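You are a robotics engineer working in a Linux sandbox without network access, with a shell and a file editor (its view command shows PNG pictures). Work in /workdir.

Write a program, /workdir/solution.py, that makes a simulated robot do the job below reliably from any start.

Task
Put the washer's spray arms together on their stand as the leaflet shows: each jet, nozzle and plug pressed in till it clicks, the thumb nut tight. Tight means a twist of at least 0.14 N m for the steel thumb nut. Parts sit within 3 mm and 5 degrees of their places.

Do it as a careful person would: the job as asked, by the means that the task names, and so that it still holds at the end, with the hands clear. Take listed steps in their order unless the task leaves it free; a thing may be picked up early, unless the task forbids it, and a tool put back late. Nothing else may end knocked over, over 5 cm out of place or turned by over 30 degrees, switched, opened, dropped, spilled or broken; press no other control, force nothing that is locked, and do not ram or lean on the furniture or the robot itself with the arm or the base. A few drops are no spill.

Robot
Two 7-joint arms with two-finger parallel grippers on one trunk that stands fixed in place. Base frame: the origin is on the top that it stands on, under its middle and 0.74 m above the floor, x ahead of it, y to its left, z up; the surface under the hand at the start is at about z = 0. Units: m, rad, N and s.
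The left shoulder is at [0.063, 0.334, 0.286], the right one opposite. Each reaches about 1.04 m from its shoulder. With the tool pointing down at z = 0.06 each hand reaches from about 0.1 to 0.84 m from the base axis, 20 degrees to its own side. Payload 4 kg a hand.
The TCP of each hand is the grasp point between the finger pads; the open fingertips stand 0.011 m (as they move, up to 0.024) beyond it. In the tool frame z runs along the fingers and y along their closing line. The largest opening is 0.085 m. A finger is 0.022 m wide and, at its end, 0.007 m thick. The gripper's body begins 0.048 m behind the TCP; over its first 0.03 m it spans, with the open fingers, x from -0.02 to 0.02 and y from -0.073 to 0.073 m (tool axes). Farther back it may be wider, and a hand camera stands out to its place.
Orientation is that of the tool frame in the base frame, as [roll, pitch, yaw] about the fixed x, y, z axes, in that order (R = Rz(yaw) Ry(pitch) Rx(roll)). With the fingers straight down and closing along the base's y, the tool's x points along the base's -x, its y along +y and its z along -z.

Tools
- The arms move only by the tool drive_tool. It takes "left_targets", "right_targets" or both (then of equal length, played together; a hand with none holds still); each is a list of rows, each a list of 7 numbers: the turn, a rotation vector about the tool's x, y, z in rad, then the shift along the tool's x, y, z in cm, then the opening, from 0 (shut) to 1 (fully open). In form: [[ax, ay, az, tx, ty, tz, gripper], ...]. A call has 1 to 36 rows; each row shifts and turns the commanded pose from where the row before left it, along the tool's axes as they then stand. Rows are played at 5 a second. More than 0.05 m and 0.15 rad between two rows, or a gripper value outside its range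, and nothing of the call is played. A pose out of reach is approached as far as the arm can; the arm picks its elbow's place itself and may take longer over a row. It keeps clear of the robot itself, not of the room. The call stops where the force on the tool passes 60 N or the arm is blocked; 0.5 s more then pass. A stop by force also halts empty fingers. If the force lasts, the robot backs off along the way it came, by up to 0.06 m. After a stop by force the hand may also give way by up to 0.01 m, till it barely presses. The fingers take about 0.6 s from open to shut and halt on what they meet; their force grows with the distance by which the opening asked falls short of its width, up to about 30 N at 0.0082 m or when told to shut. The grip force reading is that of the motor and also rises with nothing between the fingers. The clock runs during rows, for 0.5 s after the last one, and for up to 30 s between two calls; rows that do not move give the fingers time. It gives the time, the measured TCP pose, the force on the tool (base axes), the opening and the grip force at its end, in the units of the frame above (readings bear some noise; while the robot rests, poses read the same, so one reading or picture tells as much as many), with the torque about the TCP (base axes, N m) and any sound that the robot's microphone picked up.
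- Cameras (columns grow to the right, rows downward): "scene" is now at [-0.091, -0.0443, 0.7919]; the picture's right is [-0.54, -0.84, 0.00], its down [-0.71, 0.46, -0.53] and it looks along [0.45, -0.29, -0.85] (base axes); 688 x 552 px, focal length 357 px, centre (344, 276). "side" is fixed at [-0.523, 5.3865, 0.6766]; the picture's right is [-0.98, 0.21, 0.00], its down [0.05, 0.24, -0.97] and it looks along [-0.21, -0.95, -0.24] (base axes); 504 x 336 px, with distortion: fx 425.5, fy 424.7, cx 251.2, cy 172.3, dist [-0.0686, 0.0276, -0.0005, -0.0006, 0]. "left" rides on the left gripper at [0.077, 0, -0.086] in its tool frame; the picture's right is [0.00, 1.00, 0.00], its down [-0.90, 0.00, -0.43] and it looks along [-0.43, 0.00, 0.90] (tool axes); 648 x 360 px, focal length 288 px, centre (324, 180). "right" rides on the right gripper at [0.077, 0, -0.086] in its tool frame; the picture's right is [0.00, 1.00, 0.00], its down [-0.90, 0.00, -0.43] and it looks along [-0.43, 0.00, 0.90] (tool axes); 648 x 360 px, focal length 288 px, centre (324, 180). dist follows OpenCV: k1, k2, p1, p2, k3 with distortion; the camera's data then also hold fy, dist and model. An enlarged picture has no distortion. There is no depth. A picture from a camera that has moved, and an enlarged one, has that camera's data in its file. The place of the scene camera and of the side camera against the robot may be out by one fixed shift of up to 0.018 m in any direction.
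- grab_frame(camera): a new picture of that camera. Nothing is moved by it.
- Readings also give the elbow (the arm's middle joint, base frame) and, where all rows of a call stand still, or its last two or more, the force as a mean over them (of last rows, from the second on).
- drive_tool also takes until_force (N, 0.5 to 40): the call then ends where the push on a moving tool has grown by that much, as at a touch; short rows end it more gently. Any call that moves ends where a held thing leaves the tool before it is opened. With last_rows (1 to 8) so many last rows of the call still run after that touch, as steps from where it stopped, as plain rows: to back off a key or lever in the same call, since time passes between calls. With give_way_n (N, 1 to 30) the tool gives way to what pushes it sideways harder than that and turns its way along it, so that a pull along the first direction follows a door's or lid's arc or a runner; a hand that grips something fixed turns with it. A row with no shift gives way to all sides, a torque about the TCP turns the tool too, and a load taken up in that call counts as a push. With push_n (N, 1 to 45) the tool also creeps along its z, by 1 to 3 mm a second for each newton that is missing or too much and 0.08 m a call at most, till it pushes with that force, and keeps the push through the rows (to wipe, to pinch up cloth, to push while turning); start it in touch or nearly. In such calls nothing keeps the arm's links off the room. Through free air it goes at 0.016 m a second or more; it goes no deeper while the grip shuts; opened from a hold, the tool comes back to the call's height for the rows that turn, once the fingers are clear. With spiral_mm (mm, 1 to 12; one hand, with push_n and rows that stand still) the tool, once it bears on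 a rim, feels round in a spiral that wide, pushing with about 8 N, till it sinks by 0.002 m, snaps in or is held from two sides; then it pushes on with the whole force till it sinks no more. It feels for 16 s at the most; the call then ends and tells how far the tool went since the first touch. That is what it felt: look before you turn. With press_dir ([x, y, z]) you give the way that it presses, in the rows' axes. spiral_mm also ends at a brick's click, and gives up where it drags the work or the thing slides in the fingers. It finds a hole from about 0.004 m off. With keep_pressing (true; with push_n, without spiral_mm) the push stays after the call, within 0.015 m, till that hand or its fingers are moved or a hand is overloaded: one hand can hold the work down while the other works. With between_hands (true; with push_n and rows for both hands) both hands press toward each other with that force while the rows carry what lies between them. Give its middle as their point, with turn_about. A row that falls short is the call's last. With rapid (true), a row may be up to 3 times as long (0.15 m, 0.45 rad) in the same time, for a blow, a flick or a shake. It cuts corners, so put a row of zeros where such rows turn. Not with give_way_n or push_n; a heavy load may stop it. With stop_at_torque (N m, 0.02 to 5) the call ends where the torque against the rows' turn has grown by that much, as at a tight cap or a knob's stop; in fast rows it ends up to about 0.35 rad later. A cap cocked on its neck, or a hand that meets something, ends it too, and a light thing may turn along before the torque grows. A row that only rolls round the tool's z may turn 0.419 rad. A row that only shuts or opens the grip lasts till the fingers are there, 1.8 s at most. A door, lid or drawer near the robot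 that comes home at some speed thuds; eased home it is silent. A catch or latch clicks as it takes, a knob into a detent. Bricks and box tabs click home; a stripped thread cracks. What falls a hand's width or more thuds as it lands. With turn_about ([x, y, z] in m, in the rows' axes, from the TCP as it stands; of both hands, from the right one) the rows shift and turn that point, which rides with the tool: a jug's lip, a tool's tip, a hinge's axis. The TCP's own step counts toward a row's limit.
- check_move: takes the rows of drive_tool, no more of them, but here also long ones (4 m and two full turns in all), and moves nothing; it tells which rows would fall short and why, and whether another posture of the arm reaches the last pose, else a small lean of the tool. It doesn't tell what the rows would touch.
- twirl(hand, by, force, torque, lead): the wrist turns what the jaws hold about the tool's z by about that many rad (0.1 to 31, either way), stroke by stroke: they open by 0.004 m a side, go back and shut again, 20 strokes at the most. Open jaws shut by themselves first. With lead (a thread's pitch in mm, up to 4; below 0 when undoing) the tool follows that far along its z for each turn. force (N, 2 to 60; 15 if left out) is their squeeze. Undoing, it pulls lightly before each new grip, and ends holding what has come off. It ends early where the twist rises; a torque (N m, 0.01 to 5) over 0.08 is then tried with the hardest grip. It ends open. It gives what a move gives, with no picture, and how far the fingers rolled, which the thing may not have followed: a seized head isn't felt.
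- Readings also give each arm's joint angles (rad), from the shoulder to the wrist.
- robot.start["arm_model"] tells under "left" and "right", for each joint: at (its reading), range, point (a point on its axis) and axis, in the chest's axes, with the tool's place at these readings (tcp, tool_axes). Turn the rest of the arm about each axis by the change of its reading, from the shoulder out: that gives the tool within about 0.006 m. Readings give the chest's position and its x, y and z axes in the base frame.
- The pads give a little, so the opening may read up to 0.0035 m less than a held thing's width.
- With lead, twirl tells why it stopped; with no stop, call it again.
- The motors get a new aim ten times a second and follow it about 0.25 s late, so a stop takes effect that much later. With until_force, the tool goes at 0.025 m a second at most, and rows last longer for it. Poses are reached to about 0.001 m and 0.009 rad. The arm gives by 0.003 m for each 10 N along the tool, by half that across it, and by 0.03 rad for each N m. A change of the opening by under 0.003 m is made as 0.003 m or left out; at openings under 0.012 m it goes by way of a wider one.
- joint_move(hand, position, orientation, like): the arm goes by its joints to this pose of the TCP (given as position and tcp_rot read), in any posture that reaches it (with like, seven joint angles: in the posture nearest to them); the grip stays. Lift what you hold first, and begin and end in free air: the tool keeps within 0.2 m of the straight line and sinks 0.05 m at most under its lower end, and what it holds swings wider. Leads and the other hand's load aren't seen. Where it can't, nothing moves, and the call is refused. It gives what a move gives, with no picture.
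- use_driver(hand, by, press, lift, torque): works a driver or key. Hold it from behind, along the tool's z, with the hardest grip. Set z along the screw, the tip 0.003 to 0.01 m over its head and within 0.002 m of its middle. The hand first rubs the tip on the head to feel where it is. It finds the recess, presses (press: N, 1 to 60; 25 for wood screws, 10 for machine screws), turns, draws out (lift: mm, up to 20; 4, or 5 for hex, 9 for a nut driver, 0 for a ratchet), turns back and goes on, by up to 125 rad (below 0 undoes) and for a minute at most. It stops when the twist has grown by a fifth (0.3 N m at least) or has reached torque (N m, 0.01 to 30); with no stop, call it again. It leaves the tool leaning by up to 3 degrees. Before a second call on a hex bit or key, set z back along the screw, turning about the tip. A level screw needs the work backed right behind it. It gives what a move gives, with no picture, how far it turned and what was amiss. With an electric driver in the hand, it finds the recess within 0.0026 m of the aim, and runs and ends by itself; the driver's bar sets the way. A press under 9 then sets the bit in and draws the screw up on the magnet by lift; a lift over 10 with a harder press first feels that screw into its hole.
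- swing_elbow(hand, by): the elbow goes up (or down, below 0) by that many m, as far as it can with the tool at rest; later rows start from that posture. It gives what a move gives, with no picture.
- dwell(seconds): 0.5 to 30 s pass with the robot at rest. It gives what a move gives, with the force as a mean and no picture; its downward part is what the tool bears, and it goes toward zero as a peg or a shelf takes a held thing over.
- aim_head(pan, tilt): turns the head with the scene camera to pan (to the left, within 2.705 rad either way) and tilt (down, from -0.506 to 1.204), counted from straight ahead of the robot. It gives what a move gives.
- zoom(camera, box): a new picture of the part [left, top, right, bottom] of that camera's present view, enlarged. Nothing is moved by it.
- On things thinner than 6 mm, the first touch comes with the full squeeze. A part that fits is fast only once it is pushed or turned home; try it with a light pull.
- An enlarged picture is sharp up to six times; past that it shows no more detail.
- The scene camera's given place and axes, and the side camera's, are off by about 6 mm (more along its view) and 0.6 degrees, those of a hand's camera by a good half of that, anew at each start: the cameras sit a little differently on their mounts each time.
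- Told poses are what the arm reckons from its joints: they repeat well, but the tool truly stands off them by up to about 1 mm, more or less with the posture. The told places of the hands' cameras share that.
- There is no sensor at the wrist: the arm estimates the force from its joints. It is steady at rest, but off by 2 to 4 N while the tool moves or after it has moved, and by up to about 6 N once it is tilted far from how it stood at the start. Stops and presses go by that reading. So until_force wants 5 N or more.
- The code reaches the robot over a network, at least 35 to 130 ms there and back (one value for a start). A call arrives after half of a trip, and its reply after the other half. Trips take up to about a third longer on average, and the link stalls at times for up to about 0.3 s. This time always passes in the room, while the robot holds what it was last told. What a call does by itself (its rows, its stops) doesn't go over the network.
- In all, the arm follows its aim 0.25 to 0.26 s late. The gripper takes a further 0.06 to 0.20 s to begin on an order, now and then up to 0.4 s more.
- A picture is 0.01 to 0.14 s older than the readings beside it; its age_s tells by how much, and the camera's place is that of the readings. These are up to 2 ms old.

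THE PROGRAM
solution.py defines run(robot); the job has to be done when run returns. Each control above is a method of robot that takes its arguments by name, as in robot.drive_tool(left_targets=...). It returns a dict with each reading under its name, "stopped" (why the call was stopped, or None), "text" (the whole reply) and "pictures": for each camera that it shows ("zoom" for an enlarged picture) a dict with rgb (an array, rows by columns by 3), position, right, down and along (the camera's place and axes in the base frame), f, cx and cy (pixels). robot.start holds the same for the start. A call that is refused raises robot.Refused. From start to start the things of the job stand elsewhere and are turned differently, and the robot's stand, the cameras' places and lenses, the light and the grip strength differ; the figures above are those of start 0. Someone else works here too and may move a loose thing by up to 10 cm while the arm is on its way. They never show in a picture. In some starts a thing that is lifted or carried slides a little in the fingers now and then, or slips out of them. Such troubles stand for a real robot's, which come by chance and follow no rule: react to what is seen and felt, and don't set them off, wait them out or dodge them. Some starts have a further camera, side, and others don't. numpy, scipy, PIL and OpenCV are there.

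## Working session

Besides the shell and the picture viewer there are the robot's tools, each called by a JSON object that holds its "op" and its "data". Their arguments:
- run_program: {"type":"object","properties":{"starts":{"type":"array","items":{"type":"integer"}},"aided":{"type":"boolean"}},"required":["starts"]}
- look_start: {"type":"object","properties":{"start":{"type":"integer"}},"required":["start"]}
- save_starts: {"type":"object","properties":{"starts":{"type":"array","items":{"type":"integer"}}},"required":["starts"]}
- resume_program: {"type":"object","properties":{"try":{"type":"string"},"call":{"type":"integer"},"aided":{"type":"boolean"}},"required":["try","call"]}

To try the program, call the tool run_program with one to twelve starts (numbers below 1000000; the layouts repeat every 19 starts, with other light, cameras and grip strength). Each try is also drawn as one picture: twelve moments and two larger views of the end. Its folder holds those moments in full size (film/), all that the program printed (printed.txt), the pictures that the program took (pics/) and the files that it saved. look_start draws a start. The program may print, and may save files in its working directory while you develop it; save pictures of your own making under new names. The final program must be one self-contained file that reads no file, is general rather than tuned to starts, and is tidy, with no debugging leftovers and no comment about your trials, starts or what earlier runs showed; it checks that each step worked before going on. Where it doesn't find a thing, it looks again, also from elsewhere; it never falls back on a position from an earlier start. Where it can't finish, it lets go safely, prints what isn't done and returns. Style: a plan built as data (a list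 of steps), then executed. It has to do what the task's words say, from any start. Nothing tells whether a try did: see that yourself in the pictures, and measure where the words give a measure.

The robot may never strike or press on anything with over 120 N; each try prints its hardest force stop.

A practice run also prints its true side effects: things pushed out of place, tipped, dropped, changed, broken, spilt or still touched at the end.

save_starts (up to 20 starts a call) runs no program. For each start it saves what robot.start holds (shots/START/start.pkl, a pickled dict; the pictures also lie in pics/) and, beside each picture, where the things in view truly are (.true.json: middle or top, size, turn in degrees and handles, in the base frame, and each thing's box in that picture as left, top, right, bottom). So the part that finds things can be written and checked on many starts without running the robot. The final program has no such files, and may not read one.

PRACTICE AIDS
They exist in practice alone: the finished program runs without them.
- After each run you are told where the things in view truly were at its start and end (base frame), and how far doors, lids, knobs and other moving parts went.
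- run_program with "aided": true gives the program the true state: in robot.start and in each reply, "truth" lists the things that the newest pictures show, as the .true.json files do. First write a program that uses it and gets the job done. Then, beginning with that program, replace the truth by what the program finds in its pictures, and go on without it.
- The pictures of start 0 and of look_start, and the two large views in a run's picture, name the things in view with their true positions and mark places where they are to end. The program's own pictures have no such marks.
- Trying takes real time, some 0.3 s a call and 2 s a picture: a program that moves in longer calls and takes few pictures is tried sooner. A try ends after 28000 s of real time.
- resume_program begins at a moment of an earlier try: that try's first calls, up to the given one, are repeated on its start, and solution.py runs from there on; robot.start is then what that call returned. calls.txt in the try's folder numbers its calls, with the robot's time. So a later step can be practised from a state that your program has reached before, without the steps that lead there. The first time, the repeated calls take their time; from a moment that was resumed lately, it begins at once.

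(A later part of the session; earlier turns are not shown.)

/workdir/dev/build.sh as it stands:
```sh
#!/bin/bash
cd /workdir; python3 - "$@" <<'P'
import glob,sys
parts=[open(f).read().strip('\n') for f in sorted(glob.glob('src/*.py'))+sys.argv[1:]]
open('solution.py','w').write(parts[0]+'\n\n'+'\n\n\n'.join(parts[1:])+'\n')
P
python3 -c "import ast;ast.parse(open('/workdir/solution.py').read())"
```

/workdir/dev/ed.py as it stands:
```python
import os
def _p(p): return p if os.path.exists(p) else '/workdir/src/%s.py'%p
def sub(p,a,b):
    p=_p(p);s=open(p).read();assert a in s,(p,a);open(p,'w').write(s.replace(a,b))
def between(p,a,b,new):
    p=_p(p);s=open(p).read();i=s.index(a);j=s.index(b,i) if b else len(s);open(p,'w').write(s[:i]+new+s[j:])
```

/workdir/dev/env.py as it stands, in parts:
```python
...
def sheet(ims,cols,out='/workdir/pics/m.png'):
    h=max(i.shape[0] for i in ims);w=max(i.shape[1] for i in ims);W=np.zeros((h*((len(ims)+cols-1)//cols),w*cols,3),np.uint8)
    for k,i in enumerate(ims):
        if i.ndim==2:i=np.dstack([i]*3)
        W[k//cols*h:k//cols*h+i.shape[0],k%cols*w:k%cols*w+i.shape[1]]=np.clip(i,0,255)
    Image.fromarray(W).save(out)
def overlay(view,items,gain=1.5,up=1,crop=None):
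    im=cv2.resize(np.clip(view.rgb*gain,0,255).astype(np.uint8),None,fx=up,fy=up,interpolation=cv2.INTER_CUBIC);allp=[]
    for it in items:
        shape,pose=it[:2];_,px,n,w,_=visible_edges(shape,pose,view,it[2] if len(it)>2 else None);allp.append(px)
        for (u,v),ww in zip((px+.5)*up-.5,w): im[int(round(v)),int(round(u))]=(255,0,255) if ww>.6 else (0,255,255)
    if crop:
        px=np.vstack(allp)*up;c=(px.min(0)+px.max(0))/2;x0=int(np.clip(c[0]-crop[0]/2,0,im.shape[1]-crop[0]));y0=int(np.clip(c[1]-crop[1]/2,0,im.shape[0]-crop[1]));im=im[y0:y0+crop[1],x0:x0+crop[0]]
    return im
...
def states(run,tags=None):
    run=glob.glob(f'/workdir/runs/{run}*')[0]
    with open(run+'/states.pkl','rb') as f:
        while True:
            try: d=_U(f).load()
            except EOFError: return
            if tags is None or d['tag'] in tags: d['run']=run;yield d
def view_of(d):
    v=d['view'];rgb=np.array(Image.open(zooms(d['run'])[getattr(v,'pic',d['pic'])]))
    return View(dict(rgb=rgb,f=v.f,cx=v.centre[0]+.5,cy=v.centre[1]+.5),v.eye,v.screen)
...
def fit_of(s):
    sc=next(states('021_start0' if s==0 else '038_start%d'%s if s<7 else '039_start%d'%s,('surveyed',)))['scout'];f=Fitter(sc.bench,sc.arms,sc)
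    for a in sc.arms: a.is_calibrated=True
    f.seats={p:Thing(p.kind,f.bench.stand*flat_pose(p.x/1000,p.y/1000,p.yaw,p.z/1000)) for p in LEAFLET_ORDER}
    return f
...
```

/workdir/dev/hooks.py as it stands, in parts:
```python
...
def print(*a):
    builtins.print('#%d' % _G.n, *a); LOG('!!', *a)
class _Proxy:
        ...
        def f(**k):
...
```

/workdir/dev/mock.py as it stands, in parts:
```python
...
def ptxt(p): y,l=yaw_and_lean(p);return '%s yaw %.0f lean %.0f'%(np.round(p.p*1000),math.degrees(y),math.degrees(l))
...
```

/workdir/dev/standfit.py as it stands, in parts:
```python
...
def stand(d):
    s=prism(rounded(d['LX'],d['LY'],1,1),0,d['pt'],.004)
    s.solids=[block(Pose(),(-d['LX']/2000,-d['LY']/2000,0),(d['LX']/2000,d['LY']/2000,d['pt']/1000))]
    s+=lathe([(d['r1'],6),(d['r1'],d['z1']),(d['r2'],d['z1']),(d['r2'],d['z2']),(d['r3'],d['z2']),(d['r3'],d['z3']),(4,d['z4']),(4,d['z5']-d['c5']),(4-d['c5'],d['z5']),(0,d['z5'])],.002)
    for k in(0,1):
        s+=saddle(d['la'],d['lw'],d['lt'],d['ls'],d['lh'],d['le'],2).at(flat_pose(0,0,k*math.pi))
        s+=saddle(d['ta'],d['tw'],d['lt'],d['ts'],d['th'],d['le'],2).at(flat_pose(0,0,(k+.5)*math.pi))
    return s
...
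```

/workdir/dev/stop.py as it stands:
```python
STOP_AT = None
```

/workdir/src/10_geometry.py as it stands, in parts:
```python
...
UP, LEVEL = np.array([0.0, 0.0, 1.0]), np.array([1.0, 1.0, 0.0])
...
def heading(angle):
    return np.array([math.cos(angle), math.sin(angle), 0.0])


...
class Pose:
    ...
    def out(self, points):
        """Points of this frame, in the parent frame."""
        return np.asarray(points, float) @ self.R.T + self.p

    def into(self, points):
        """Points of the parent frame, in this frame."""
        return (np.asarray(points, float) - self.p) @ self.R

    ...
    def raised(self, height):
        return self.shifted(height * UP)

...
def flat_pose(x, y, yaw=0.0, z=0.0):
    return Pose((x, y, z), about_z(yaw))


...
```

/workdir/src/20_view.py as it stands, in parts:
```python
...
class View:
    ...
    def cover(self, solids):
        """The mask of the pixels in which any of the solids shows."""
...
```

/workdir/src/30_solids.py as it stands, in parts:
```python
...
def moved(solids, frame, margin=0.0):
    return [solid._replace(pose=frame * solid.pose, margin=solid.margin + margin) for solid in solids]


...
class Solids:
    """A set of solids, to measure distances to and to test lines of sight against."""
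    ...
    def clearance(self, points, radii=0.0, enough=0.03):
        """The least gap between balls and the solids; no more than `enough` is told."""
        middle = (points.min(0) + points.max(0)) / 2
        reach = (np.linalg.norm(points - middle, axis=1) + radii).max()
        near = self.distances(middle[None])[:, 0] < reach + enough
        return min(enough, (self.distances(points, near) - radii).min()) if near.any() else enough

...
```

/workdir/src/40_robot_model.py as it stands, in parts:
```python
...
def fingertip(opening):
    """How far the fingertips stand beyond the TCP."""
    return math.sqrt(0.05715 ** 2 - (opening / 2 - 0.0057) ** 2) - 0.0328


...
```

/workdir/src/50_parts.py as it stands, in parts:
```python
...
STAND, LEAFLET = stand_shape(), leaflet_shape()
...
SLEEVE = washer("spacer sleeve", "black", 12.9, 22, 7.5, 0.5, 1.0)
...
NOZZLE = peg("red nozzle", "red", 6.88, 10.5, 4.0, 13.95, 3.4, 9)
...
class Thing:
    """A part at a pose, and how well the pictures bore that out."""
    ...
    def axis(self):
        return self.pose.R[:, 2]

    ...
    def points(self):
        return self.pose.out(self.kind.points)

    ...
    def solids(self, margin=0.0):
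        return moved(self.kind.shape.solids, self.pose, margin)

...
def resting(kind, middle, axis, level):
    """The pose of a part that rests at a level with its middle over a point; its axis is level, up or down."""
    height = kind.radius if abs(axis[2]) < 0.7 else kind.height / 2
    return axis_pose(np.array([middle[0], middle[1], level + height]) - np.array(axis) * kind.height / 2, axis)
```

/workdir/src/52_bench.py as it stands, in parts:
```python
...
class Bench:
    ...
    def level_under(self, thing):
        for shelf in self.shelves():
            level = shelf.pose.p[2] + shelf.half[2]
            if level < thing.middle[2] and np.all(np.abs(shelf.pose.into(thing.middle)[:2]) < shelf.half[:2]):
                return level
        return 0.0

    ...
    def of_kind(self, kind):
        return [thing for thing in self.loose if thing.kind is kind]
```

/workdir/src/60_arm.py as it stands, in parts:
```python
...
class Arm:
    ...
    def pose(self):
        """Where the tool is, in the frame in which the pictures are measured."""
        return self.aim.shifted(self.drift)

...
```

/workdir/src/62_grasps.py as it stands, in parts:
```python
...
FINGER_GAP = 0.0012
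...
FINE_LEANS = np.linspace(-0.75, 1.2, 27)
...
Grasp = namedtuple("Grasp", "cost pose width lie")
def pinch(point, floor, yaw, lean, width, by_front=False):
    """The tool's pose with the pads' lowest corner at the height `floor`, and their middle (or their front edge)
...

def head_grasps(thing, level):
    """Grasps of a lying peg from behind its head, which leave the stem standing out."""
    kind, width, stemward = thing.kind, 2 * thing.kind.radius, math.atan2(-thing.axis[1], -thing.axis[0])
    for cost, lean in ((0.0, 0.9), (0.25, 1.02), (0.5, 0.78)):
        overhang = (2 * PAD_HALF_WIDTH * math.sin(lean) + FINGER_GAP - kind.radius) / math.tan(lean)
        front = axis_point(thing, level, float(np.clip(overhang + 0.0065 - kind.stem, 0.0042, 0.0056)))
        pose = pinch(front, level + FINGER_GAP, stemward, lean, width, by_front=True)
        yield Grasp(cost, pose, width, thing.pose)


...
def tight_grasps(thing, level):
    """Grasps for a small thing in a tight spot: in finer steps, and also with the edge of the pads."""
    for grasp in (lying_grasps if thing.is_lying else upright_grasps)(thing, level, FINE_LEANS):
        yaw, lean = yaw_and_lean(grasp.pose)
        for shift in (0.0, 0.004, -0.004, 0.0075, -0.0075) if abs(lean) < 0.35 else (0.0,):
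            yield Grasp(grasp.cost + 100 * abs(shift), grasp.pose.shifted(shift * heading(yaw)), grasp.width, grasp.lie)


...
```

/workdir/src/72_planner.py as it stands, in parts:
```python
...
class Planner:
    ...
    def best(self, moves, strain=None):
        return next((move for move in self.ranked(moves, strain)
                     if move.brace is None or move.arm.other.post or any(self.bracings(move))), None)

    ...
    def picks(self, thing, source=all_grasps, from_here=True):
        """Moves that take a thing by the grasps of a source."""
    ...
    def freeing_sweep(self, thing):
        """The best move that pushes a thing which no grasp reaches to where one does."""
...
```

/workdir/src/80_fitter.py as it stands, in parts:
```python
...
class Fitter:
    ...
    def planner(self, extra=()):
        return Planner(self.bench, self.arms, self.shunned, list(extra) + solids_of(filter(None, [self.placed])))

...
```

```bash
cd /workdir; for s in 4 6 8 17; do echo == $s; awk '/STEP fit the red/{p=1} p' runs/042_start$s/log.txt | grep -v "survey\|hold pic\|seat pic\|feel short\|travel\|berths" | cut -c1-170; done
```

```text
== 4
#161 324s STEP fit the red nozzle (106, 0, 96) real 378 cpu 115
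#171 352s  gripped red nozzle -0.27 cost 0.66 w 14.0
#177 367s  laid down [  50.  -200.     6.9]
#189 383s  gripped red nozzle 0.90 cost 0.30 w 13.5
#204 413s  bear right 0.9:0 2.2:0 3.2:0 4.1:0 4.0:0 4.3:1 4.3:4 4.3:9
#213 418s  bear left 0.9:0 2.2:0 2.3:2 2.3:7
#214 418s  sound -3.212007930704615 [-3.   1.6  3. ]
#222 425s  bear left 1.1:0 1.9:1 2.5:2 3.6:4 4.5:6 4.8:9 6.1:12
#223 425s  stuck True
#223 425s  lowered height 4.4
#230 433s   seated pic 48 sup 0.90 seen 0.86 size -1.2 height 5.4 tilt 0.5 
#241 442s >> drive_tool {} ['heard: snap']
#241 442s  bear left 1.1:0 2.3:0 3.3:0 3.5:1 3.5:2 3.5:6 3.8:8 4.3:11 6.4:7 8.6:8
#241 442s  felt -0.3
#243 444s STEP fit the red nozzle (-106, 0, 96) real 560 cpu 139
#256 489s  gripped red nozzle -0.68 cost 0.70 w 14.0
#262 498s  laid down [  90.  -240.     6.9]
#273 524s  gripped red nozzle 0.90 cost 0.88 w 13.5
#273 524s REFUSED joint_move it found no way there; nothing moved
#284 547s  bear left 1.0:1 1.9:2 2.7:3 2.8:6
#316 577s  bear right 0.9:0 1.6:0 1.6:2 1.6:8
#317 577s  sound -3.4860691959304084 [1.2 3.1 3.1]
#327 585s  bear right 0.9:0 1.8:0 2.5:2 4.0:4 4.5:6 5.4:7 6.2:9 6.8:11 8.5:12
#328 585s  stuck True
#328 585s  lowered height 2.9
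#335 594s   seated pic 60 sup 0.92 seen 0.81 size -0.7 height 3.0 tilt 1.2 
#344 602s >> drive_tool {} ['heard: snap']
#344 602s  bear right 0.4:0 1.7:0 1.6:0 3.0:1 3.6:1 3.6:3 4.1:7 5.4:7
#344 602s  felt -0.2
#346 604s STEP take the hands away  real 860 cpu 180
#350 616s !! The spray arms are put together.
#350 616s END real 874 cpu 180
== 6
#130 273s STEP fit the red nozzle (106, 0, 96) real 293 cpu 80
#142 295s !! fit the red nozzle: the fingers did not close on the red nozzle
#158 316s !! fit the red nozzle: the fingers did not close on the red nozzle
#162 320s  search red nozzle 4 [ 0.3 -0.6  0. ]
#178 366s  gripped red nozzle 0.00 cost 0.23 w 14.0
#184 374s  laid down [ 130.  -200.     6.9]
#195 390s  gripped red nozzle 0.90 cost 0.00 w 13.7
#196 392s >> joint_move {'hand': 'right', 'position': [0.48913732530074366, -0.6559495005928084, 0.19723869815269945], 'like': [-1.1159021756267191, 0.7057242623575526, 0
#196 392s !! fit the red nozzle: the right arm was stopped: stopped (right hand): the held thing left the tool; the commanded pose is now the measured one
#197 393s !! the red nozzle has slipped from the fingers
#197 393s  search red nozzle 3 [ 0.5 -0.7  0.1]
#210 426s  gripped red nozzle 0.00 cost 0.00 w 13.7
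#216 437s  laid down [  50.  -240.     6.9]
#227 460s  gripped red nozzle 0.90 cost 0.00 w 13.7
#241 485s  bear left 2.1:1 2.9:1 3.1:2 5.5:3 5.5:6
#252 491s  bear right 0.3:1 0.3:3 0.3:7
#253 491s  sound -4.122196884856289 [ 2.9 -3.2  2.8]
#263 500s  bear right 0.8:0 1.5:1 1.9:2 3.1:4 3.4:6 4.6:7 5.5:9 5.9:12 7.1:13
#264 500s  stuck True
#264 500s  lowered height 3.4
#271 509s   seated pic 51 sup 0.93 seen 0.79 size -0.5 height 3.1 tilt 0.4 
#280 516s >> drive_tool {} ['heard: snap']
#280 516s  bear right 1.0:0 2.2:1 3.3:1 4.5:1 5.0:2 5.0:4 5.2:7 6.8:8
#280 516s  felt -0.7
#282 518s STEP fit the red nozzle (-106, 0, 96) real 615 cpu 152
#294 558s  gripped red nozzle -0.27 cost 0.93 w 22.7
#300 566s  laid down [-110.  -200.     6.9]
#311 585s  gripped red nozzle 0.90 cost 0.38 w 13.7
#325 613s  bear left -0.2:0 1.5:1 2.6:0 2.8:1 4.0:2 4.0:5 4.0:6
#336 619s  bear right 0.6:1 0.7:3 0.7:9
#337 619s  sound -3.914630535946648 [2.8 2.8 2.6]
#346 627s  bear right 0.8:0 1.3:1 1.5:2 2.7:4 3.4:6 4.8:7 5.5:9 5.9:12
#347 627s  stuck True
#347 627s  lowered height 4.6
#353 632s   seated pic 58 sup 0.96 seen 0.86 size -0.5 height 4.2 tilt 0.6 
#363 640s >> drive_tool {} ['heard: snap']
#363 640s  bear right 0.9:0 2.0:0 3.1:0 4.0:0 4.0:2 4.1:4 4.4:10(0.6,-0.9) 4.7:11(1.3,-1.3) 7.9:8(-1.3,0.7)
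#363 640s  felt -0.6
#365 643s STEP take the hands away  real 816 cpu 176
#370 656s !! The spray arms are put together.
#370 656s END real 832 cpu 177
== 8
#122 238s STEP fit the red nozzle (106, 0, 96) real 261 cpu 71
#133 267s  gripped red nozzle 0.90 cost 0.01 w 14.1
#147 291s  bear left -0.2:0 0.9:0 2.1:0 2.8:1 2.8:4 2.8:7
#158 297s  bear right 1.3:1 1.4:3 1.4:7
#159 297s  sound -4.174313718092394 [ 4.4 -0.5  2.9]
#170 307s  bear right 1.4:0 2.2:1 2.9:1 3.3:2 3.9:5 4.7:6 5.8:8 6.4:9 6.8:12 8.0:14
#171 307s  stuck True
#171 307s  lowered height 2.5
#178 315s   seated pic 37 sup 0.92 seen 1.00 size -1.2 height 3.3 tilt 2.3 
#186 322s >> drive_tool {} ['heard: snap']
#186 322s  bear right 1.1:0 2.1:0 2.3:2 2.5:4 2.8:7(-0.5,0.9) 4.0:6(-1.1,0.7) 5.7:6
#186 322s  felt 0.3
#188 325s STEP fit the red nozzle (-106, 0, 96) real 364 cpu 79
#202 355s  gripped red nozzle 0.78 cost 0.66 w 14.1
#213 376s  bear left 1.1:1 2.1:0 3.0:0 3.0:2 3.0:6
#223 382s  bear right 0.1:1 0.0:4
#224 382s  sound -3.862056207931199 [4.6 0.8 1.6]
#233 390s  bear right 1.0:0 1.6:1 2.1:2 3.1:4 3.8:7 5.0:8 5.4:10 6.0:12
#234 390s  stuck True
#234 390s  lowered height 4.5
#241 399s   seated pic 43 sup 0.96 seen 0.93 size -0.5 height 5.5 tilt 2.8 
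#251 408s >> drive_tool {} ['heard: snap']
#251 408s  bear right 1.2:0 2.0:1 3.3:1 4.5:0 4.7:3 4.8:6 4.9:10 5.0:12 8.2:8(0.4,-1.0)
#251 408s  felt 0.3
#253 410s STEP take the hands away  real 488 cpu 92
#256 422s !! The spray arms are put together.
#256 422s END real 499 cpu 93
== 17
#135 272s STEP fit the red nozzle (106, 0, 96) real 287 cpu 72
#146 290s  gripped red nozzle 0.90 cost 0.00 w 14.1
#159 316s  bear left 1.0:0 2.0:0 2.2:2 2.3:4 2.2:6
#167 321s  bear right 0.5:0 1.4:1 1.3:4
#168 321s  sound -3.439529331620664 [-1.9  2.9  1.8]
#178 329s  bear right 1.2:0 2.0:0 2.6:1 3.5:4 4.2:4 4.7:7 5.9:8 6.3:10 6.9:12
#179 329s  stuck True
#179 329s  lowered height 3.6
#186 337s   seated pic 37 sup 0.92 seen 0.76 size -0.8 height 4.6 tilt 0.1 
#197 346s >> drive_tool {} ['heard: snap']
#197 346s  bear right 0.6:0 1.8:0 3.0:0 3.8:0 4.6:1 4.6:2 4.7:5 5.0:8 5.1:10 8.6:7
#197 346s  felt -1.1
#199 348s STEP fit the red nozzle (-106, 0, 96) real 381 cpu 78
#213 378s  gripped red nozzle 0.90 cost 0.92 w 14.1
#225 404s  bear left 1.3:0 2.3:0 2.5:2 2.5:4 2.6:6
#234 410s  bear right 0.9:0(0.3,1.3) 1.5:0 1.5:2 1.5:8
#235 410s  sound -3.6631286246946178 [2.2 3.  3. ]
#244 417s  bear right 0.8:1 1.5:1 1.9:2 3.1:4 4.0:8 4.9:8 5.8:10 6.5:14
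#245 417s  stuck True
#245 417s  lowered height 4.0
#251 423s   seated pic 42 sup 0.93 seen 0.87 size -0.2 height 4.8 tilt 0.4 
#261 432s >> drive_tool {} ['heard: snap']
#261 432s  bear right 0.8:0 2.0:0 3.1:0 3.7:0 3.7:1 3.8:4 4.0:7 5.2:10(1.5,-0.9) 8.1:6
#261 432s  felt -0.0
#263 434s STEP take the hands away  real 511 cpu 88
#267 446s !! The spray arms are put together.
#267 446s END real 525 cpu 89
```

```bash
cd /workdir && awk -F'[# ]' '$2>129 && $2<180' runs/042_start6/log.txt | cut -c1-200; sed -n 135,160p runs/042_start6/calls.txt | cut -c1-200
```

```text
#130 273s   seat pic 32 sup 0.71 seen 0.27 size 0.8 shift [-0.6  0.2 -0.5] yaw 0.08
#130 273s   seated pic 32 sup 0.73 seen 0.64 size 0.7 height 0.1 tilt 1.0 
#130 273s STEP fit the red nozzle (106, 0, 96) real 293 cpu 80
#133 286s  travel right True [ 339.3 -652.9   59.9] yaw 89 lean 52 0.3s
#135 286s   survey pic 33 1.7s loose 14 boards 2 ['m0.85 [-0.1 -0.2 -0.3] ']
#139 292s  feel short 0.5 F [ 2.7 -0.6  3.6] w 26.0
#142 295s !! fit the red nozzle: the fingers did not close on the red nozzle
#146 301s   survey pic 34 0.8s loose 14 boards 2 []
#149 306s  travel right True [ 317.8 -617.4   59.9] yaw 51 lean 52 0.2s
#151 306s   survey pic 35 2.4s loose 14 boards 2 ['m0.84 [-0.4  0.2 -0.2] ']
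#155 313s  feel short 0.7 F [ 4.2 -3.1  4.8] w 26.0
#158 316s !! fit the red nozzle: the fingers did not close on the red nozzle
#162 320s   survey pic 36 0.9s loose 13 boards 2 []
#162 320s  search red nozzle 4 [ 0.3 -0.6  0. ]
#163 326s  travel right True [ 227.1 -600.   256.6] yaw -0 lean 15 0.1s
#165 326s   survey pic 38 3.5s loose 13 boards 2 
#165 326s   survey pic 38 2.5s loose 13 boards 2 
#166 334s  travel right True [ 327.1 -600.   256.6] yaw -0 lean 15 0.1s
#168 334s   survey pic 40 6.1s loose 13 boards 2 
#168 334s   survey pic 40 3.1s loose 13 boards 2 
#168 334s  berths 300 7.8s
#170 356s  travel right True [ 430.5 -625.2   60.5] yaw -21 lean 0 0.1s
#172 356s   survey pic 41 1.6s loose 13 boards 2 ['m0.89 [0.8 0.  0.1] ']
#176 363s  feel short 0.6 F [ 1.4 -0.3  2.5] w 26.0
#178 366s  gripped red nozzle 0.00 cost 0.23 w 14.0
135 285.7 s zoom
136 289.0 s drive_tool
137 289.9 s drive_tool
138 290.0 s check_move
139 292.3 s drive_tool
140 293.5 s drive_tool
141 294.7 s drive_tool
142 295.4 s drive_tool
143 299.9 s drive_tool
144 300.7 s drive_tool
145 300.9 s check_move
146 301.0 s zoom
147 303.0 s drive_tool
148 304.8 s joint_move
149 306.2 s joint_move
150 306.2 s check_move
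151 306.3 s zoom
152 310.1 s drive_tool
153 310.9 s drive_tool
154 311.0 s check_move
155 313.3 s drive_tool
156 314.5 s drive_tool
157 315.4 s drive_tool
158 316.2 s drive_tool
159 318.9 s drive_tool
160 319.8 s drive_tool
```

```bash
cd /workdir && cat > /tmp/t3.py <<'E'
exec(open('/workdir/dev/env.py').read())
ims=[]
ds=[d for d in states('042_start6',('survey',)) if d['pic'] in (33,34,35,36)]
for k,d in enumerate(ds):
    v=view_of(d);nx=ds[min(k+1,len(ds)-1)]['bench']
    it=[(t.kind.shape,t.pose) for t in nx.loose if t.kind is NOZZLE]
    for t in nx.loose:
        if t.kind is NOZZLE: print(d['pic'],t.middle*1000,t.axis,t.merit)
    ims.append(overlay(v,it,gain=1.2))
    print([ (t.kind.name,np.round(t.middle*1000)) for t in nx.loose if np.linalg.norm(t.middle-(.34,-.63,0))<.1])
sheet(ims,2)
E
python3 /tmp/t3.py
```

```text
33 [ 420.047 -556.222   12.704] [-0.381 -0.924  0.   ] 0.8102843440131045
33 [ 428.376 -623.834    6.707] [-0.934  0.358  0.   ] 0.8559267577247947
33 [ 339.902 -409.661   12.549] [-0.978 -0.209 -0.   ] 0.8843478951922101
33 [ 339.346 -637.735    6.419] [-0.022 -1.     0.   ] 0.8522661690265306
[('red nozzle', array([ 428., -624.,    7.])), ('red nozzle', array([ 339., -638.,    6.]))]
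34 [ 420.047 -556.222   12.704] [-0.381 -0.924  0.   ] 0.8102843440131045
34 [ 428.376 -623.834    6.707] [-0.934  0.358  0.   ] 0.8559267577247947
34 [ 339.902 -409.661   12.549] [-0.978 -0.209 -0.   ] 0.8843478951922101
34 [ 327.432 -605.49     6.92 ] [-0.63  -0.777  0.   ] 0.7835759729332499
[('red nozzle', array([ 428., -624.,    7.])), ('red nozzle', array([ 327., -605.,    7.]))]
35 [ 420.047 -556.222   12.704] [-0.381 -0.924  0.   ] 0.8102843440131045
35 [ 428.376 -623.834    6.707] [-0.934  0.358  0.   ] 0.8559267577247947
35 [ 339.902 -409.661   12.549] [-0.978 -0.209 -0.   ] 0.8843478951922101
35 [ 326.991 -605.26     6.755] [-0.632 -0.775  0.002] 0.8418231936650011
[('red nozzle', array([ 428., -624.,    7.])), ('red nozzle', array([ 327., -605.,    7.]))]
36 [ 420.047 -556.222   12.704] [-0.381 -0.924  0.   ] 0.8102843440131045
36 [ 428.376 -623.834    6.707] [-0.934  0.358  0.   ] 0.8559267577247947
36 [ 339.902 -409.661   12.549] [-0.978 -0.209 -0.   ] 0.8843478951922101
36 [ 326.991 -605.26     6.755] [-0.632 -0.775  0.002] 0.8418231936650011
[('red nozzle', array([ 428., -624.,    7.])), ('red nozzle', array([ 327., -605.,    7.]))]
```

View /workdir/pics/m.png

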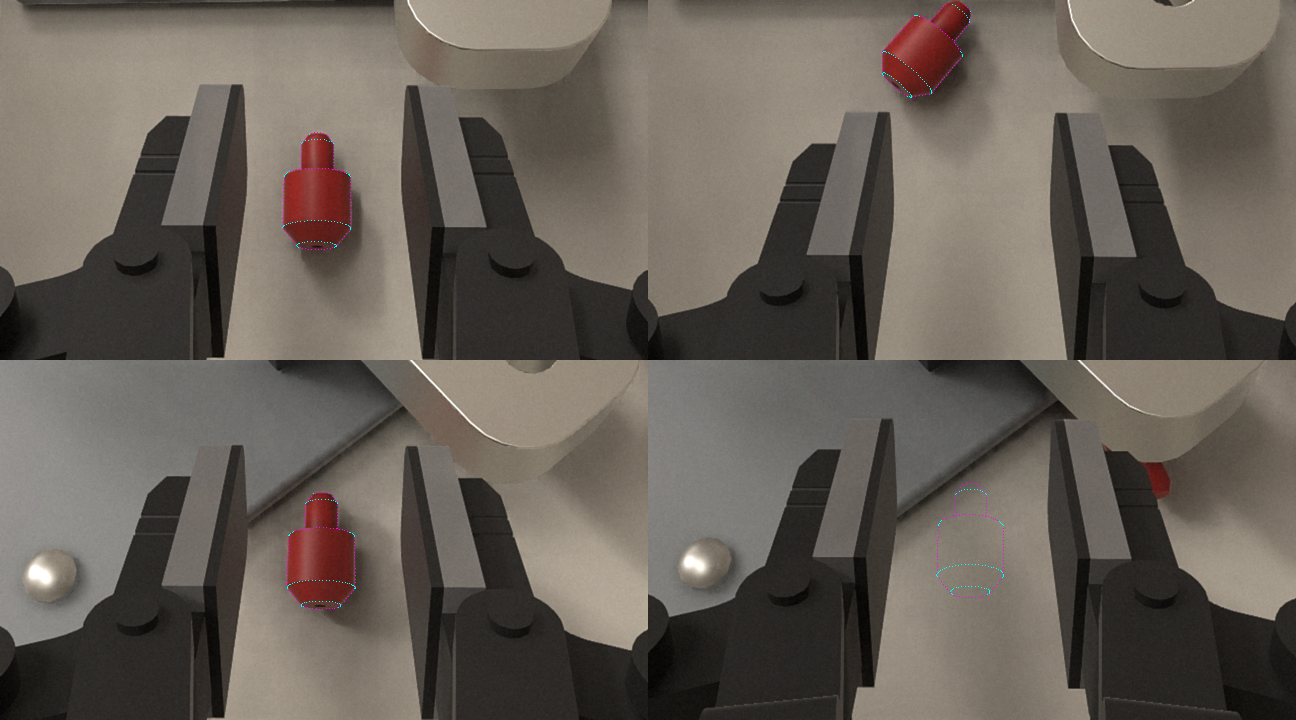

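```bash
cd /workdir && cat > /tmp/t4.py <<'E'
exec(open('/workdir/dev/env.py').read())
runs=[r.split('/')[-1] for r in sorted(glob.glob('/workdir/runs/0[34]*_start*')) if int(r.split('/')[-1][:3]) in (39,41,42)]
def front(held,w):
    # z along peg axis at which it leaves the pad
    zs=np.arange(-.005,.014,.0001);P=held.pose.out(np.outer(zs,UP));ins=(P[:,2]<fingertip(w))&(np.abs(P[:,0])<.011)
    return zs[ins][0]*1000 if ins.any() else 99
for run in runs:
    res={};last=-99
    for d in states(run,('hold',)):
        a=d['arm'];k=a.held.kind
        if k.form!='peg': continue
        first=abs(a.held.pose.p[1])<1e-6
        if first: res.setdefault(a.side,[]).append('%s%.1f>%.1f'%(k.colour[0],front(a.held,a.opening),front(Thing(k,d['result'].pose),a.width)))
    print(run[:3],run[9:],{s[0]:' '.join(v) for s,v in res.items()})
E
python3 /tmp/t4.py; grep -c "did not close" runs/0{39,41}_*/log.txt | tr '\n' ' ' | sed 's/runs\///g;s/\/log.txt//g'
```

```text
039 10 {}
039 11 {}
039 12 {}
039 13 {}
039 14 {}
039 15 {}
039 16 {}
039 17 {}
039 18 {}
039 7 {}
039 8 {}
039 9 {}
041 10 {'r': 'b4.7>4.3 b4.7>4.6 b4.7>4.8 b4.7>4.9 o4.9>6.0 o4.7>6.0 b4.2>4.2', 'l': 'b4.1>4.4 r5.6>5.8 r5.6>5.4 r5.6>5.7 r5.7>6.2 r5.7>6.0'}
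041 11 {'l': 'b4.5>4.2 b4.7>4.5 b4.7>4.4 b5.1>4.9 o4.7>4.6 b4.3>4.0 b4.1>4.2 r5.6>5.5 r5.7>5.9', 'r': 'o5.1>4.8 r5.7>5.6 r5.6>5.5 r5.6>5.5 r5.5>5.4 r5.7>5.9'}
041 12 {'l': 'b4.7>4.2 b4.8>4.5 r5.7>6.5 r5.6>5.3 r5.7>6.0 r5.7>5.8', 'r': 'b4.8>4.5 b5.3>5.6 o4.9>4.7 o4.8>4.3 b4.2>4.0 b4.3>4.3 b4.2>4.4'}
041 14 {'r': 'b4.6>4.8 b4.5>4.3 o4.7>5.2 o4.7>4.4 r5.8>5.6 r5.7>6.0 r5.6>6.0 r5.8>5.5 r5.8>5.7 r5.8>5.8', 'l': 'b4.6>4.5 b4.7>4.3 b4.3>3.8 b4.2>4.2 r5.6>5.8'}
041 17 {'l': 'b4.6>4.6 b4.3>4.2 b4.6>4.3 b4.6>4.2 o4.6>4.5 b4.1>3.9 r5.6>5.0', 'r': 'o4.9>4.8 b4.3>4.1 r5.9>5.7 r5.8>5.3 r5.8>5.5 r5.9>6.0 r5.8>5.8 r5.8>5.4'}
041 3 {'r': 'b4.8>4.5 b4.8>4.7 b4.2>3.7 r5.8>6.2 r5.7>5.4 r5.8>5.7 r5.7>5.6 r5.9>5.8', 'l': 'b4.7>4.8 b4.3>4.0 b4.9>5.2 o4.6>4.8 o4.6>5.0 b4.1>3.9'}
041 4 {'r': 'b4.9>5.9 b5.4>5.2 b5.4>5.1 b4.6>4.5 o4.7>4.3 o4.6>5.7 b4.2>4.0 b4.2>4.3 r5.9>5.2 r5.7>6.1 r5.7>5.8 r5.6>5.6', 'l': 'r5.6>5.4 r5.6>5.9 r5.7>6.3 r5.5>5.9'}
041 5 {'r': 'b4.7>5.3 b4.7>4.7 b4.6>4.0 b5.1>5.3 o4.6>4.7 o4.8>4.3 o3.1>2.7 b4.1>3.7 b4.1>4.3'}
041 6 {'l': 'b4.8>4.1 b4.8>4.3 r5.8>6.0', 'r': 'b5.4>5.1 b5.5>5.6 o5.0>5.0 o4.9>5.2 b4.7>4.6 b4.4>4.7 r6.1>5.8 r5.9>6.1 r6.0>5.8 r6.0>6.4 r6.0>5.6'}
041 7 {'r': 'b4.9>4.8 b4.8>4.6 b4.7>4.1 o4.7>5.0 o4.8>5.2 b4.2>5.2 b4.2>4.2', 'l': 'b5.1>5.2 r5.6>5.8'}
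041 8 {'l': 'b4.7>4.4 b4.7>5.1 o4.6>4.4 b4.1>4.2 b4.0>4.0 r5.7>5.5 r5.8>5.7 r5.6>5.8', 'r': 'b4.9>5.1 b4.7>4.5 o4.8>4.9 r5.7>5.3 r5.7>5.5'}
041 9 {'l': 'b4.7>4.7 b4.8>4.6 b4.7>4.9 o4.4>5.0 o4.8>4.7', 'r': 'b4.8>4.5'}
042 17 {'r': 'r6.0>6.1 r5.8>5.8'}
042 4 {'l': 'r5.6>5.6', 'r': 'r5.7>6.3'}
042 6 {'r': 'r6.0>5.7 r6.0>5.5'}
042 8 {'r': 'r5.8>5.6 r5.8>5.0'}
039_start10:0 039_start11:0 039_start12:0 039_start13:0 039_start14:0 039_start15:0 039_start16:0 039_start17:0 039_start18:0 039_start7:0 039_start8:0 039_start9:0 041_start10:0 041_start11:0 041_start12:0 041_start14:0 041_start17:0 041_start3:0 041_start4:0 041_start5:0 041_start6:2 041_start7:1 041_start8:0 041_start9:0 
```

```bash
cd /workdir && cat > dev/cover.py <<'E'
# python3 dev/cover.py seed mode seconds : can a stray round the stand / at the leaflet's foot be got out?
exec(open('/workdir/dev/env.py').read())
seed,mode,T=int(sys.argv[1]),sys.argv[2],float(sys.argv[3]);rng=np.random.default_rng(seed);t0=time.time()
def case(k):
    rng=np.random.default_rng(k);L=int(rng.integers(19));f=fit_of(L);b=f.bench;seats=list(f.seats.values())
    n=int(rng.choice([i for i,s in enumerate(seats) if s.kind.form!='bar']));seat=seats[n];kind=seat.kind;b.fitted=seats[:n]
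    for s in seats[:n+1]: b.loose.remove(b.of_kind(s.kind)[0]) if b.of_kind(s.kind) else 0
    for a in f.arms: a.aim,a.drift=a.home,np.zeros(3)
    leaf=b.stand*b.leaflet;S=Solids([s._replace(margin=0.) for s in b.solids()+[a.foot for a in f.arms]])
    for _ in range(999):
        lying=kind.form=='peg' or kind is SLEEVE and rng.random()<.7
        q=leaf.out((-rng.uniform(0.004,.022),rng.uniform(-.2,.2),0)) if mode=='leaf' else b.stand.out((rng.uniform(-.13,.13),rng.uniform(-.19,.19),0))
        t=Thing(kind,resting(kind,q,heading(rng.uniform(0,7)),0) if lying else flat_pose(*q[:2]))
        t=Thing(kind,t.pose.raised(b.level_under(Thing(kind,t.pose.raised(.01)))))
        c=S.clearance(t.points+.0008*UP)
        if c>0 and (mode!='leaf' or Solids([s._replace(margin=0.) for s in moved(LEAFLET.solids,leaf)]).clearance(t.points)<.003): break
    b.loose.append(t);return L,f,seat,t
if __name__=='__main__':
  k=seed*1000
  while time.time()-t0<T:
    k+=1;L,f,seat,t=case(k);P=f.planner();t1=time.time()
    r='pick' if P.best(P.picks(t)) else 'tight' if P.best(P.picks(t,tight_grasps)) else 'sweep' if P.freeing_sweep(t) else 'NONE'
    print(k,r,'L',L,t.kind.name,len(f.bench.fitted),np.round(f.bench.stand.into(t.middle)*1000),'ax %.0f'%math.degrees(math.atan2(t.axis[1],t.axis[0])) if t.is_lying else '','%.0fs'%(time.time()-t1),flush=True)
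E
export OMP_NUM_THREADS=1 OPENBLAS_NUM_THREADS=1; (timeout 400 python3 dev/cover.py 1 leaf 240 > /tmp/o0 2>&1 & timeout 400 python3 dev/cover.py 2 stand 240 > /tmp/o1 2>&1; wait); for f in /tmp/o0 /tmp/o1; do awk '{print $2}' $f | sort | uniq -c | tr '\n' ' '; echo; grep NONE $f; done
```

```text
      9 NONE      17 pick       5 sweep       9 tight 
1007 NONE L 1 blue jet 2 [206.  22.   8.] ax -107 14s
1008 NONE L 6 blue jet 3 [183. -75.   8.] ax 107 10s
1011 NONE L 5 blue jet 5 [ 193. -136.    8.] ax 136 11s
1016 NONE L 12 blue jet 4 [ 139. -125.    8.] ax -127 16s
1029 NONE L 10 red nozzle 15 [161. 105.   7.] ax 56 22s
1030 NONE L 7 blue jet 4 [182. 112.   8.] ax -114 16s
1033 NONE L 11 red nozzle 15 [190. -22.   7.] ax 85 14s
1036 NONE L 7 blue jet 5 [187. -56.   8.] ax 45 20s
1037 NONE L 7 orange jet 6 [185.  20.   8.] ax -55 18s
      8 NONE      23 pick       1 sweep       4 tight 
2001 NONE L 0 orange jet 7 [-18. -62.  14.] ax 40 25s
2006 NONE L 2 red nozzle 15 [ 15. -75.  13.] ax 144 31s
2010 NONE L 14 blue jet 4 [ 22. -68.  14.] ax 97 30s
2019 NONE L 5 blue jet 3 [-15. -61.  14.] ax 29 28s
2020 NONE L 0 black end plug 8 [-43. 145.   9.] ax -152 19s
2028 NONE L 10 orange jet 7 [24. 90. 14.] ax 35 32s
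2032 NONE L 7 black end plug 9 [ 29. -32.  15.] ax 38 8s
2036 NONE L 3 thumb nut 17 [-59.  -9.  14.]  31s
```

```bash
cd /workdir && cat > /tmp/e6.py <<'E'
exec(open('/workdir/dev/ed.py').read())
sub('62_grasps','''def head_grasps(thing, level):''','''def corner_grasps(thing, level, leans):
    """Grasps of a lying thing from corner to corner."""
    stemward = math.atan2(-thing.axis[1], -thing.axis[0])
    for side, skew in itertools.product((math.pi / 2, -math.pi / 2), (0.26, -0.26, 0.52, -0.52, 0.79, -0.79)):
        yaw = stemward + side + skew
        reach = thing.points @ heading(yaw + math.pi / 2)
        middle, width = thing.points[[reach.argmin(), reach.argmax()]].mean(0), np.ptp(reach) - 0.001
        for lean in leans:
            pose = pinch(np.array([*middle[:2], level + thing.kind.radius]), level + FINGER_GAP, yaw, lean, width)
            yield Grasp(1.2 + 0.8 * abs(lean), pose, width, thing.pose)


def head_grasps(thing, level):''')
sub('62_grasps','''    for grasp in (lying_grasps if thing.is_lying else upright_grasps)(thing, level, FINE_LEANS):
''','''    sources = (lying_grasps, corner_grasps) if thing.is_lying else (upright_grasps,)
    for grasp in itertools.chain(*(source(thing, level, FINE_LEANS) for source in sources)):
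''')
E
python3 /tmp/e6.py; cat > /tmp/t5.py <<'E'
import sys;ks=[int(a) for a in sys.argv[2:]];sys.argv=['',0,sys.argv[1],0];__name__='x'
exec(open('/workdir/dev/cover.py').read())
for k in ks:
    L,f,seat,t=case(k);P=f.planner();t1=time.time();m=P.best(P.picks(t,tight_grasps))
    print(k,m and (m.arm.side,ptxt(m.pose),'%.1f'%m.cost),np.round(f.bench.stand.into(t.middle)*1000),'%.0fs'%(time.time()-t1),'' if m else Counter(why(P,x) for x in list(P.picks(t,tight_grasps))[::7]),flush=True)
E
export OMP_NUM_THREADS=1 OPENBLAS_NUM_THREADS=1; (timeout 400 python3 /tmp/t5.py leaf 1007 1008 1011 1016 1029 1030 1033 1036 1037 > /tmp/o0 2>&1 & timeout 400 python3 /tmp/t5.py stand 2001 2006 2010 2019 2020 2028 2032 2036 > /tmp/o1 2>&1; wait); cat /tmp/o0 /tmp/o1
```

```text
1007 ('left', '[ 571. -122.   27.] yaw -2 lean 17', '2.8') [206.  22.   8.] 8s 
1008 ('right', '[ 551. -531.   26.] yaw -178 lean -4', '3.2') [183. -75.   8.] 5s 
1011 ('left', '[ 562. -290.   25.] yaw 0 lean 52', '2.4') [ 193. -136.    8.] 5s 
1016 ('left', '[ 454. -222.   27.] yaw -8 lean 17', '2.7') [ 139. -125.    8.] 6s 
1029 ('left', '[475.   2.  25.] yaw -169 lean 0', '2.6') [161. 105.   7.] 8s 
1030 ('left', '[497.  15.  27.] yaw 6 lean 17', '3.7') [182. 112.   8.] 9s 
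1033 ('left', '[552. -30.  27.] yaw 10 lean 13', '2.9') [190. -22.   7.] 8s 
1036 ('left', '[ 502. -158.   27.] yaw -180 lean -9', '2.2') [187. -56.   8.] 6s 
1037 ('left', '[499. -76.  27.] yaw 5 lean 13', '2.4') [185.  20.   8.] 7s 
2001 None [-18. -62.  14.] 5s Counter({'reach': 757, 'hand': 332, 'links': 22})
2006 None [ 15. -75.  13.] 8s Counter({'hand': 690, 'reach': 387, 'links': 34})
2010 None [ 22. -68.  14.] 6s Counter({'reach': 710, 'hand': 375, 'links': 26})
2019 None [-15. -61.  14.] 8s Counter({'hand': 652, 'reach': 428, 'links': 31})
2020 None [-43. 145.   9.] 6s Counter({'reach': 580, 'hand': 492, 'links': 39})
2028 None [24. 90. 14.] 9s Counter({'hand': 777, 'reach': 285, 'links': 49})
2032 None [ 29. -32.  15.] 9s Counter({'hand': 732, 'reach': 336, 'links': 43})
2036 None [-59.  -9.  14.] 6s Counter({'hand': 541, 'reach': 527, 'links': 43})
```

```bash
cd /workdir && dev/build.sh dev/hooks.py dev/stop.py && cp -r src backup/src_043
```

```text
(no output)
```

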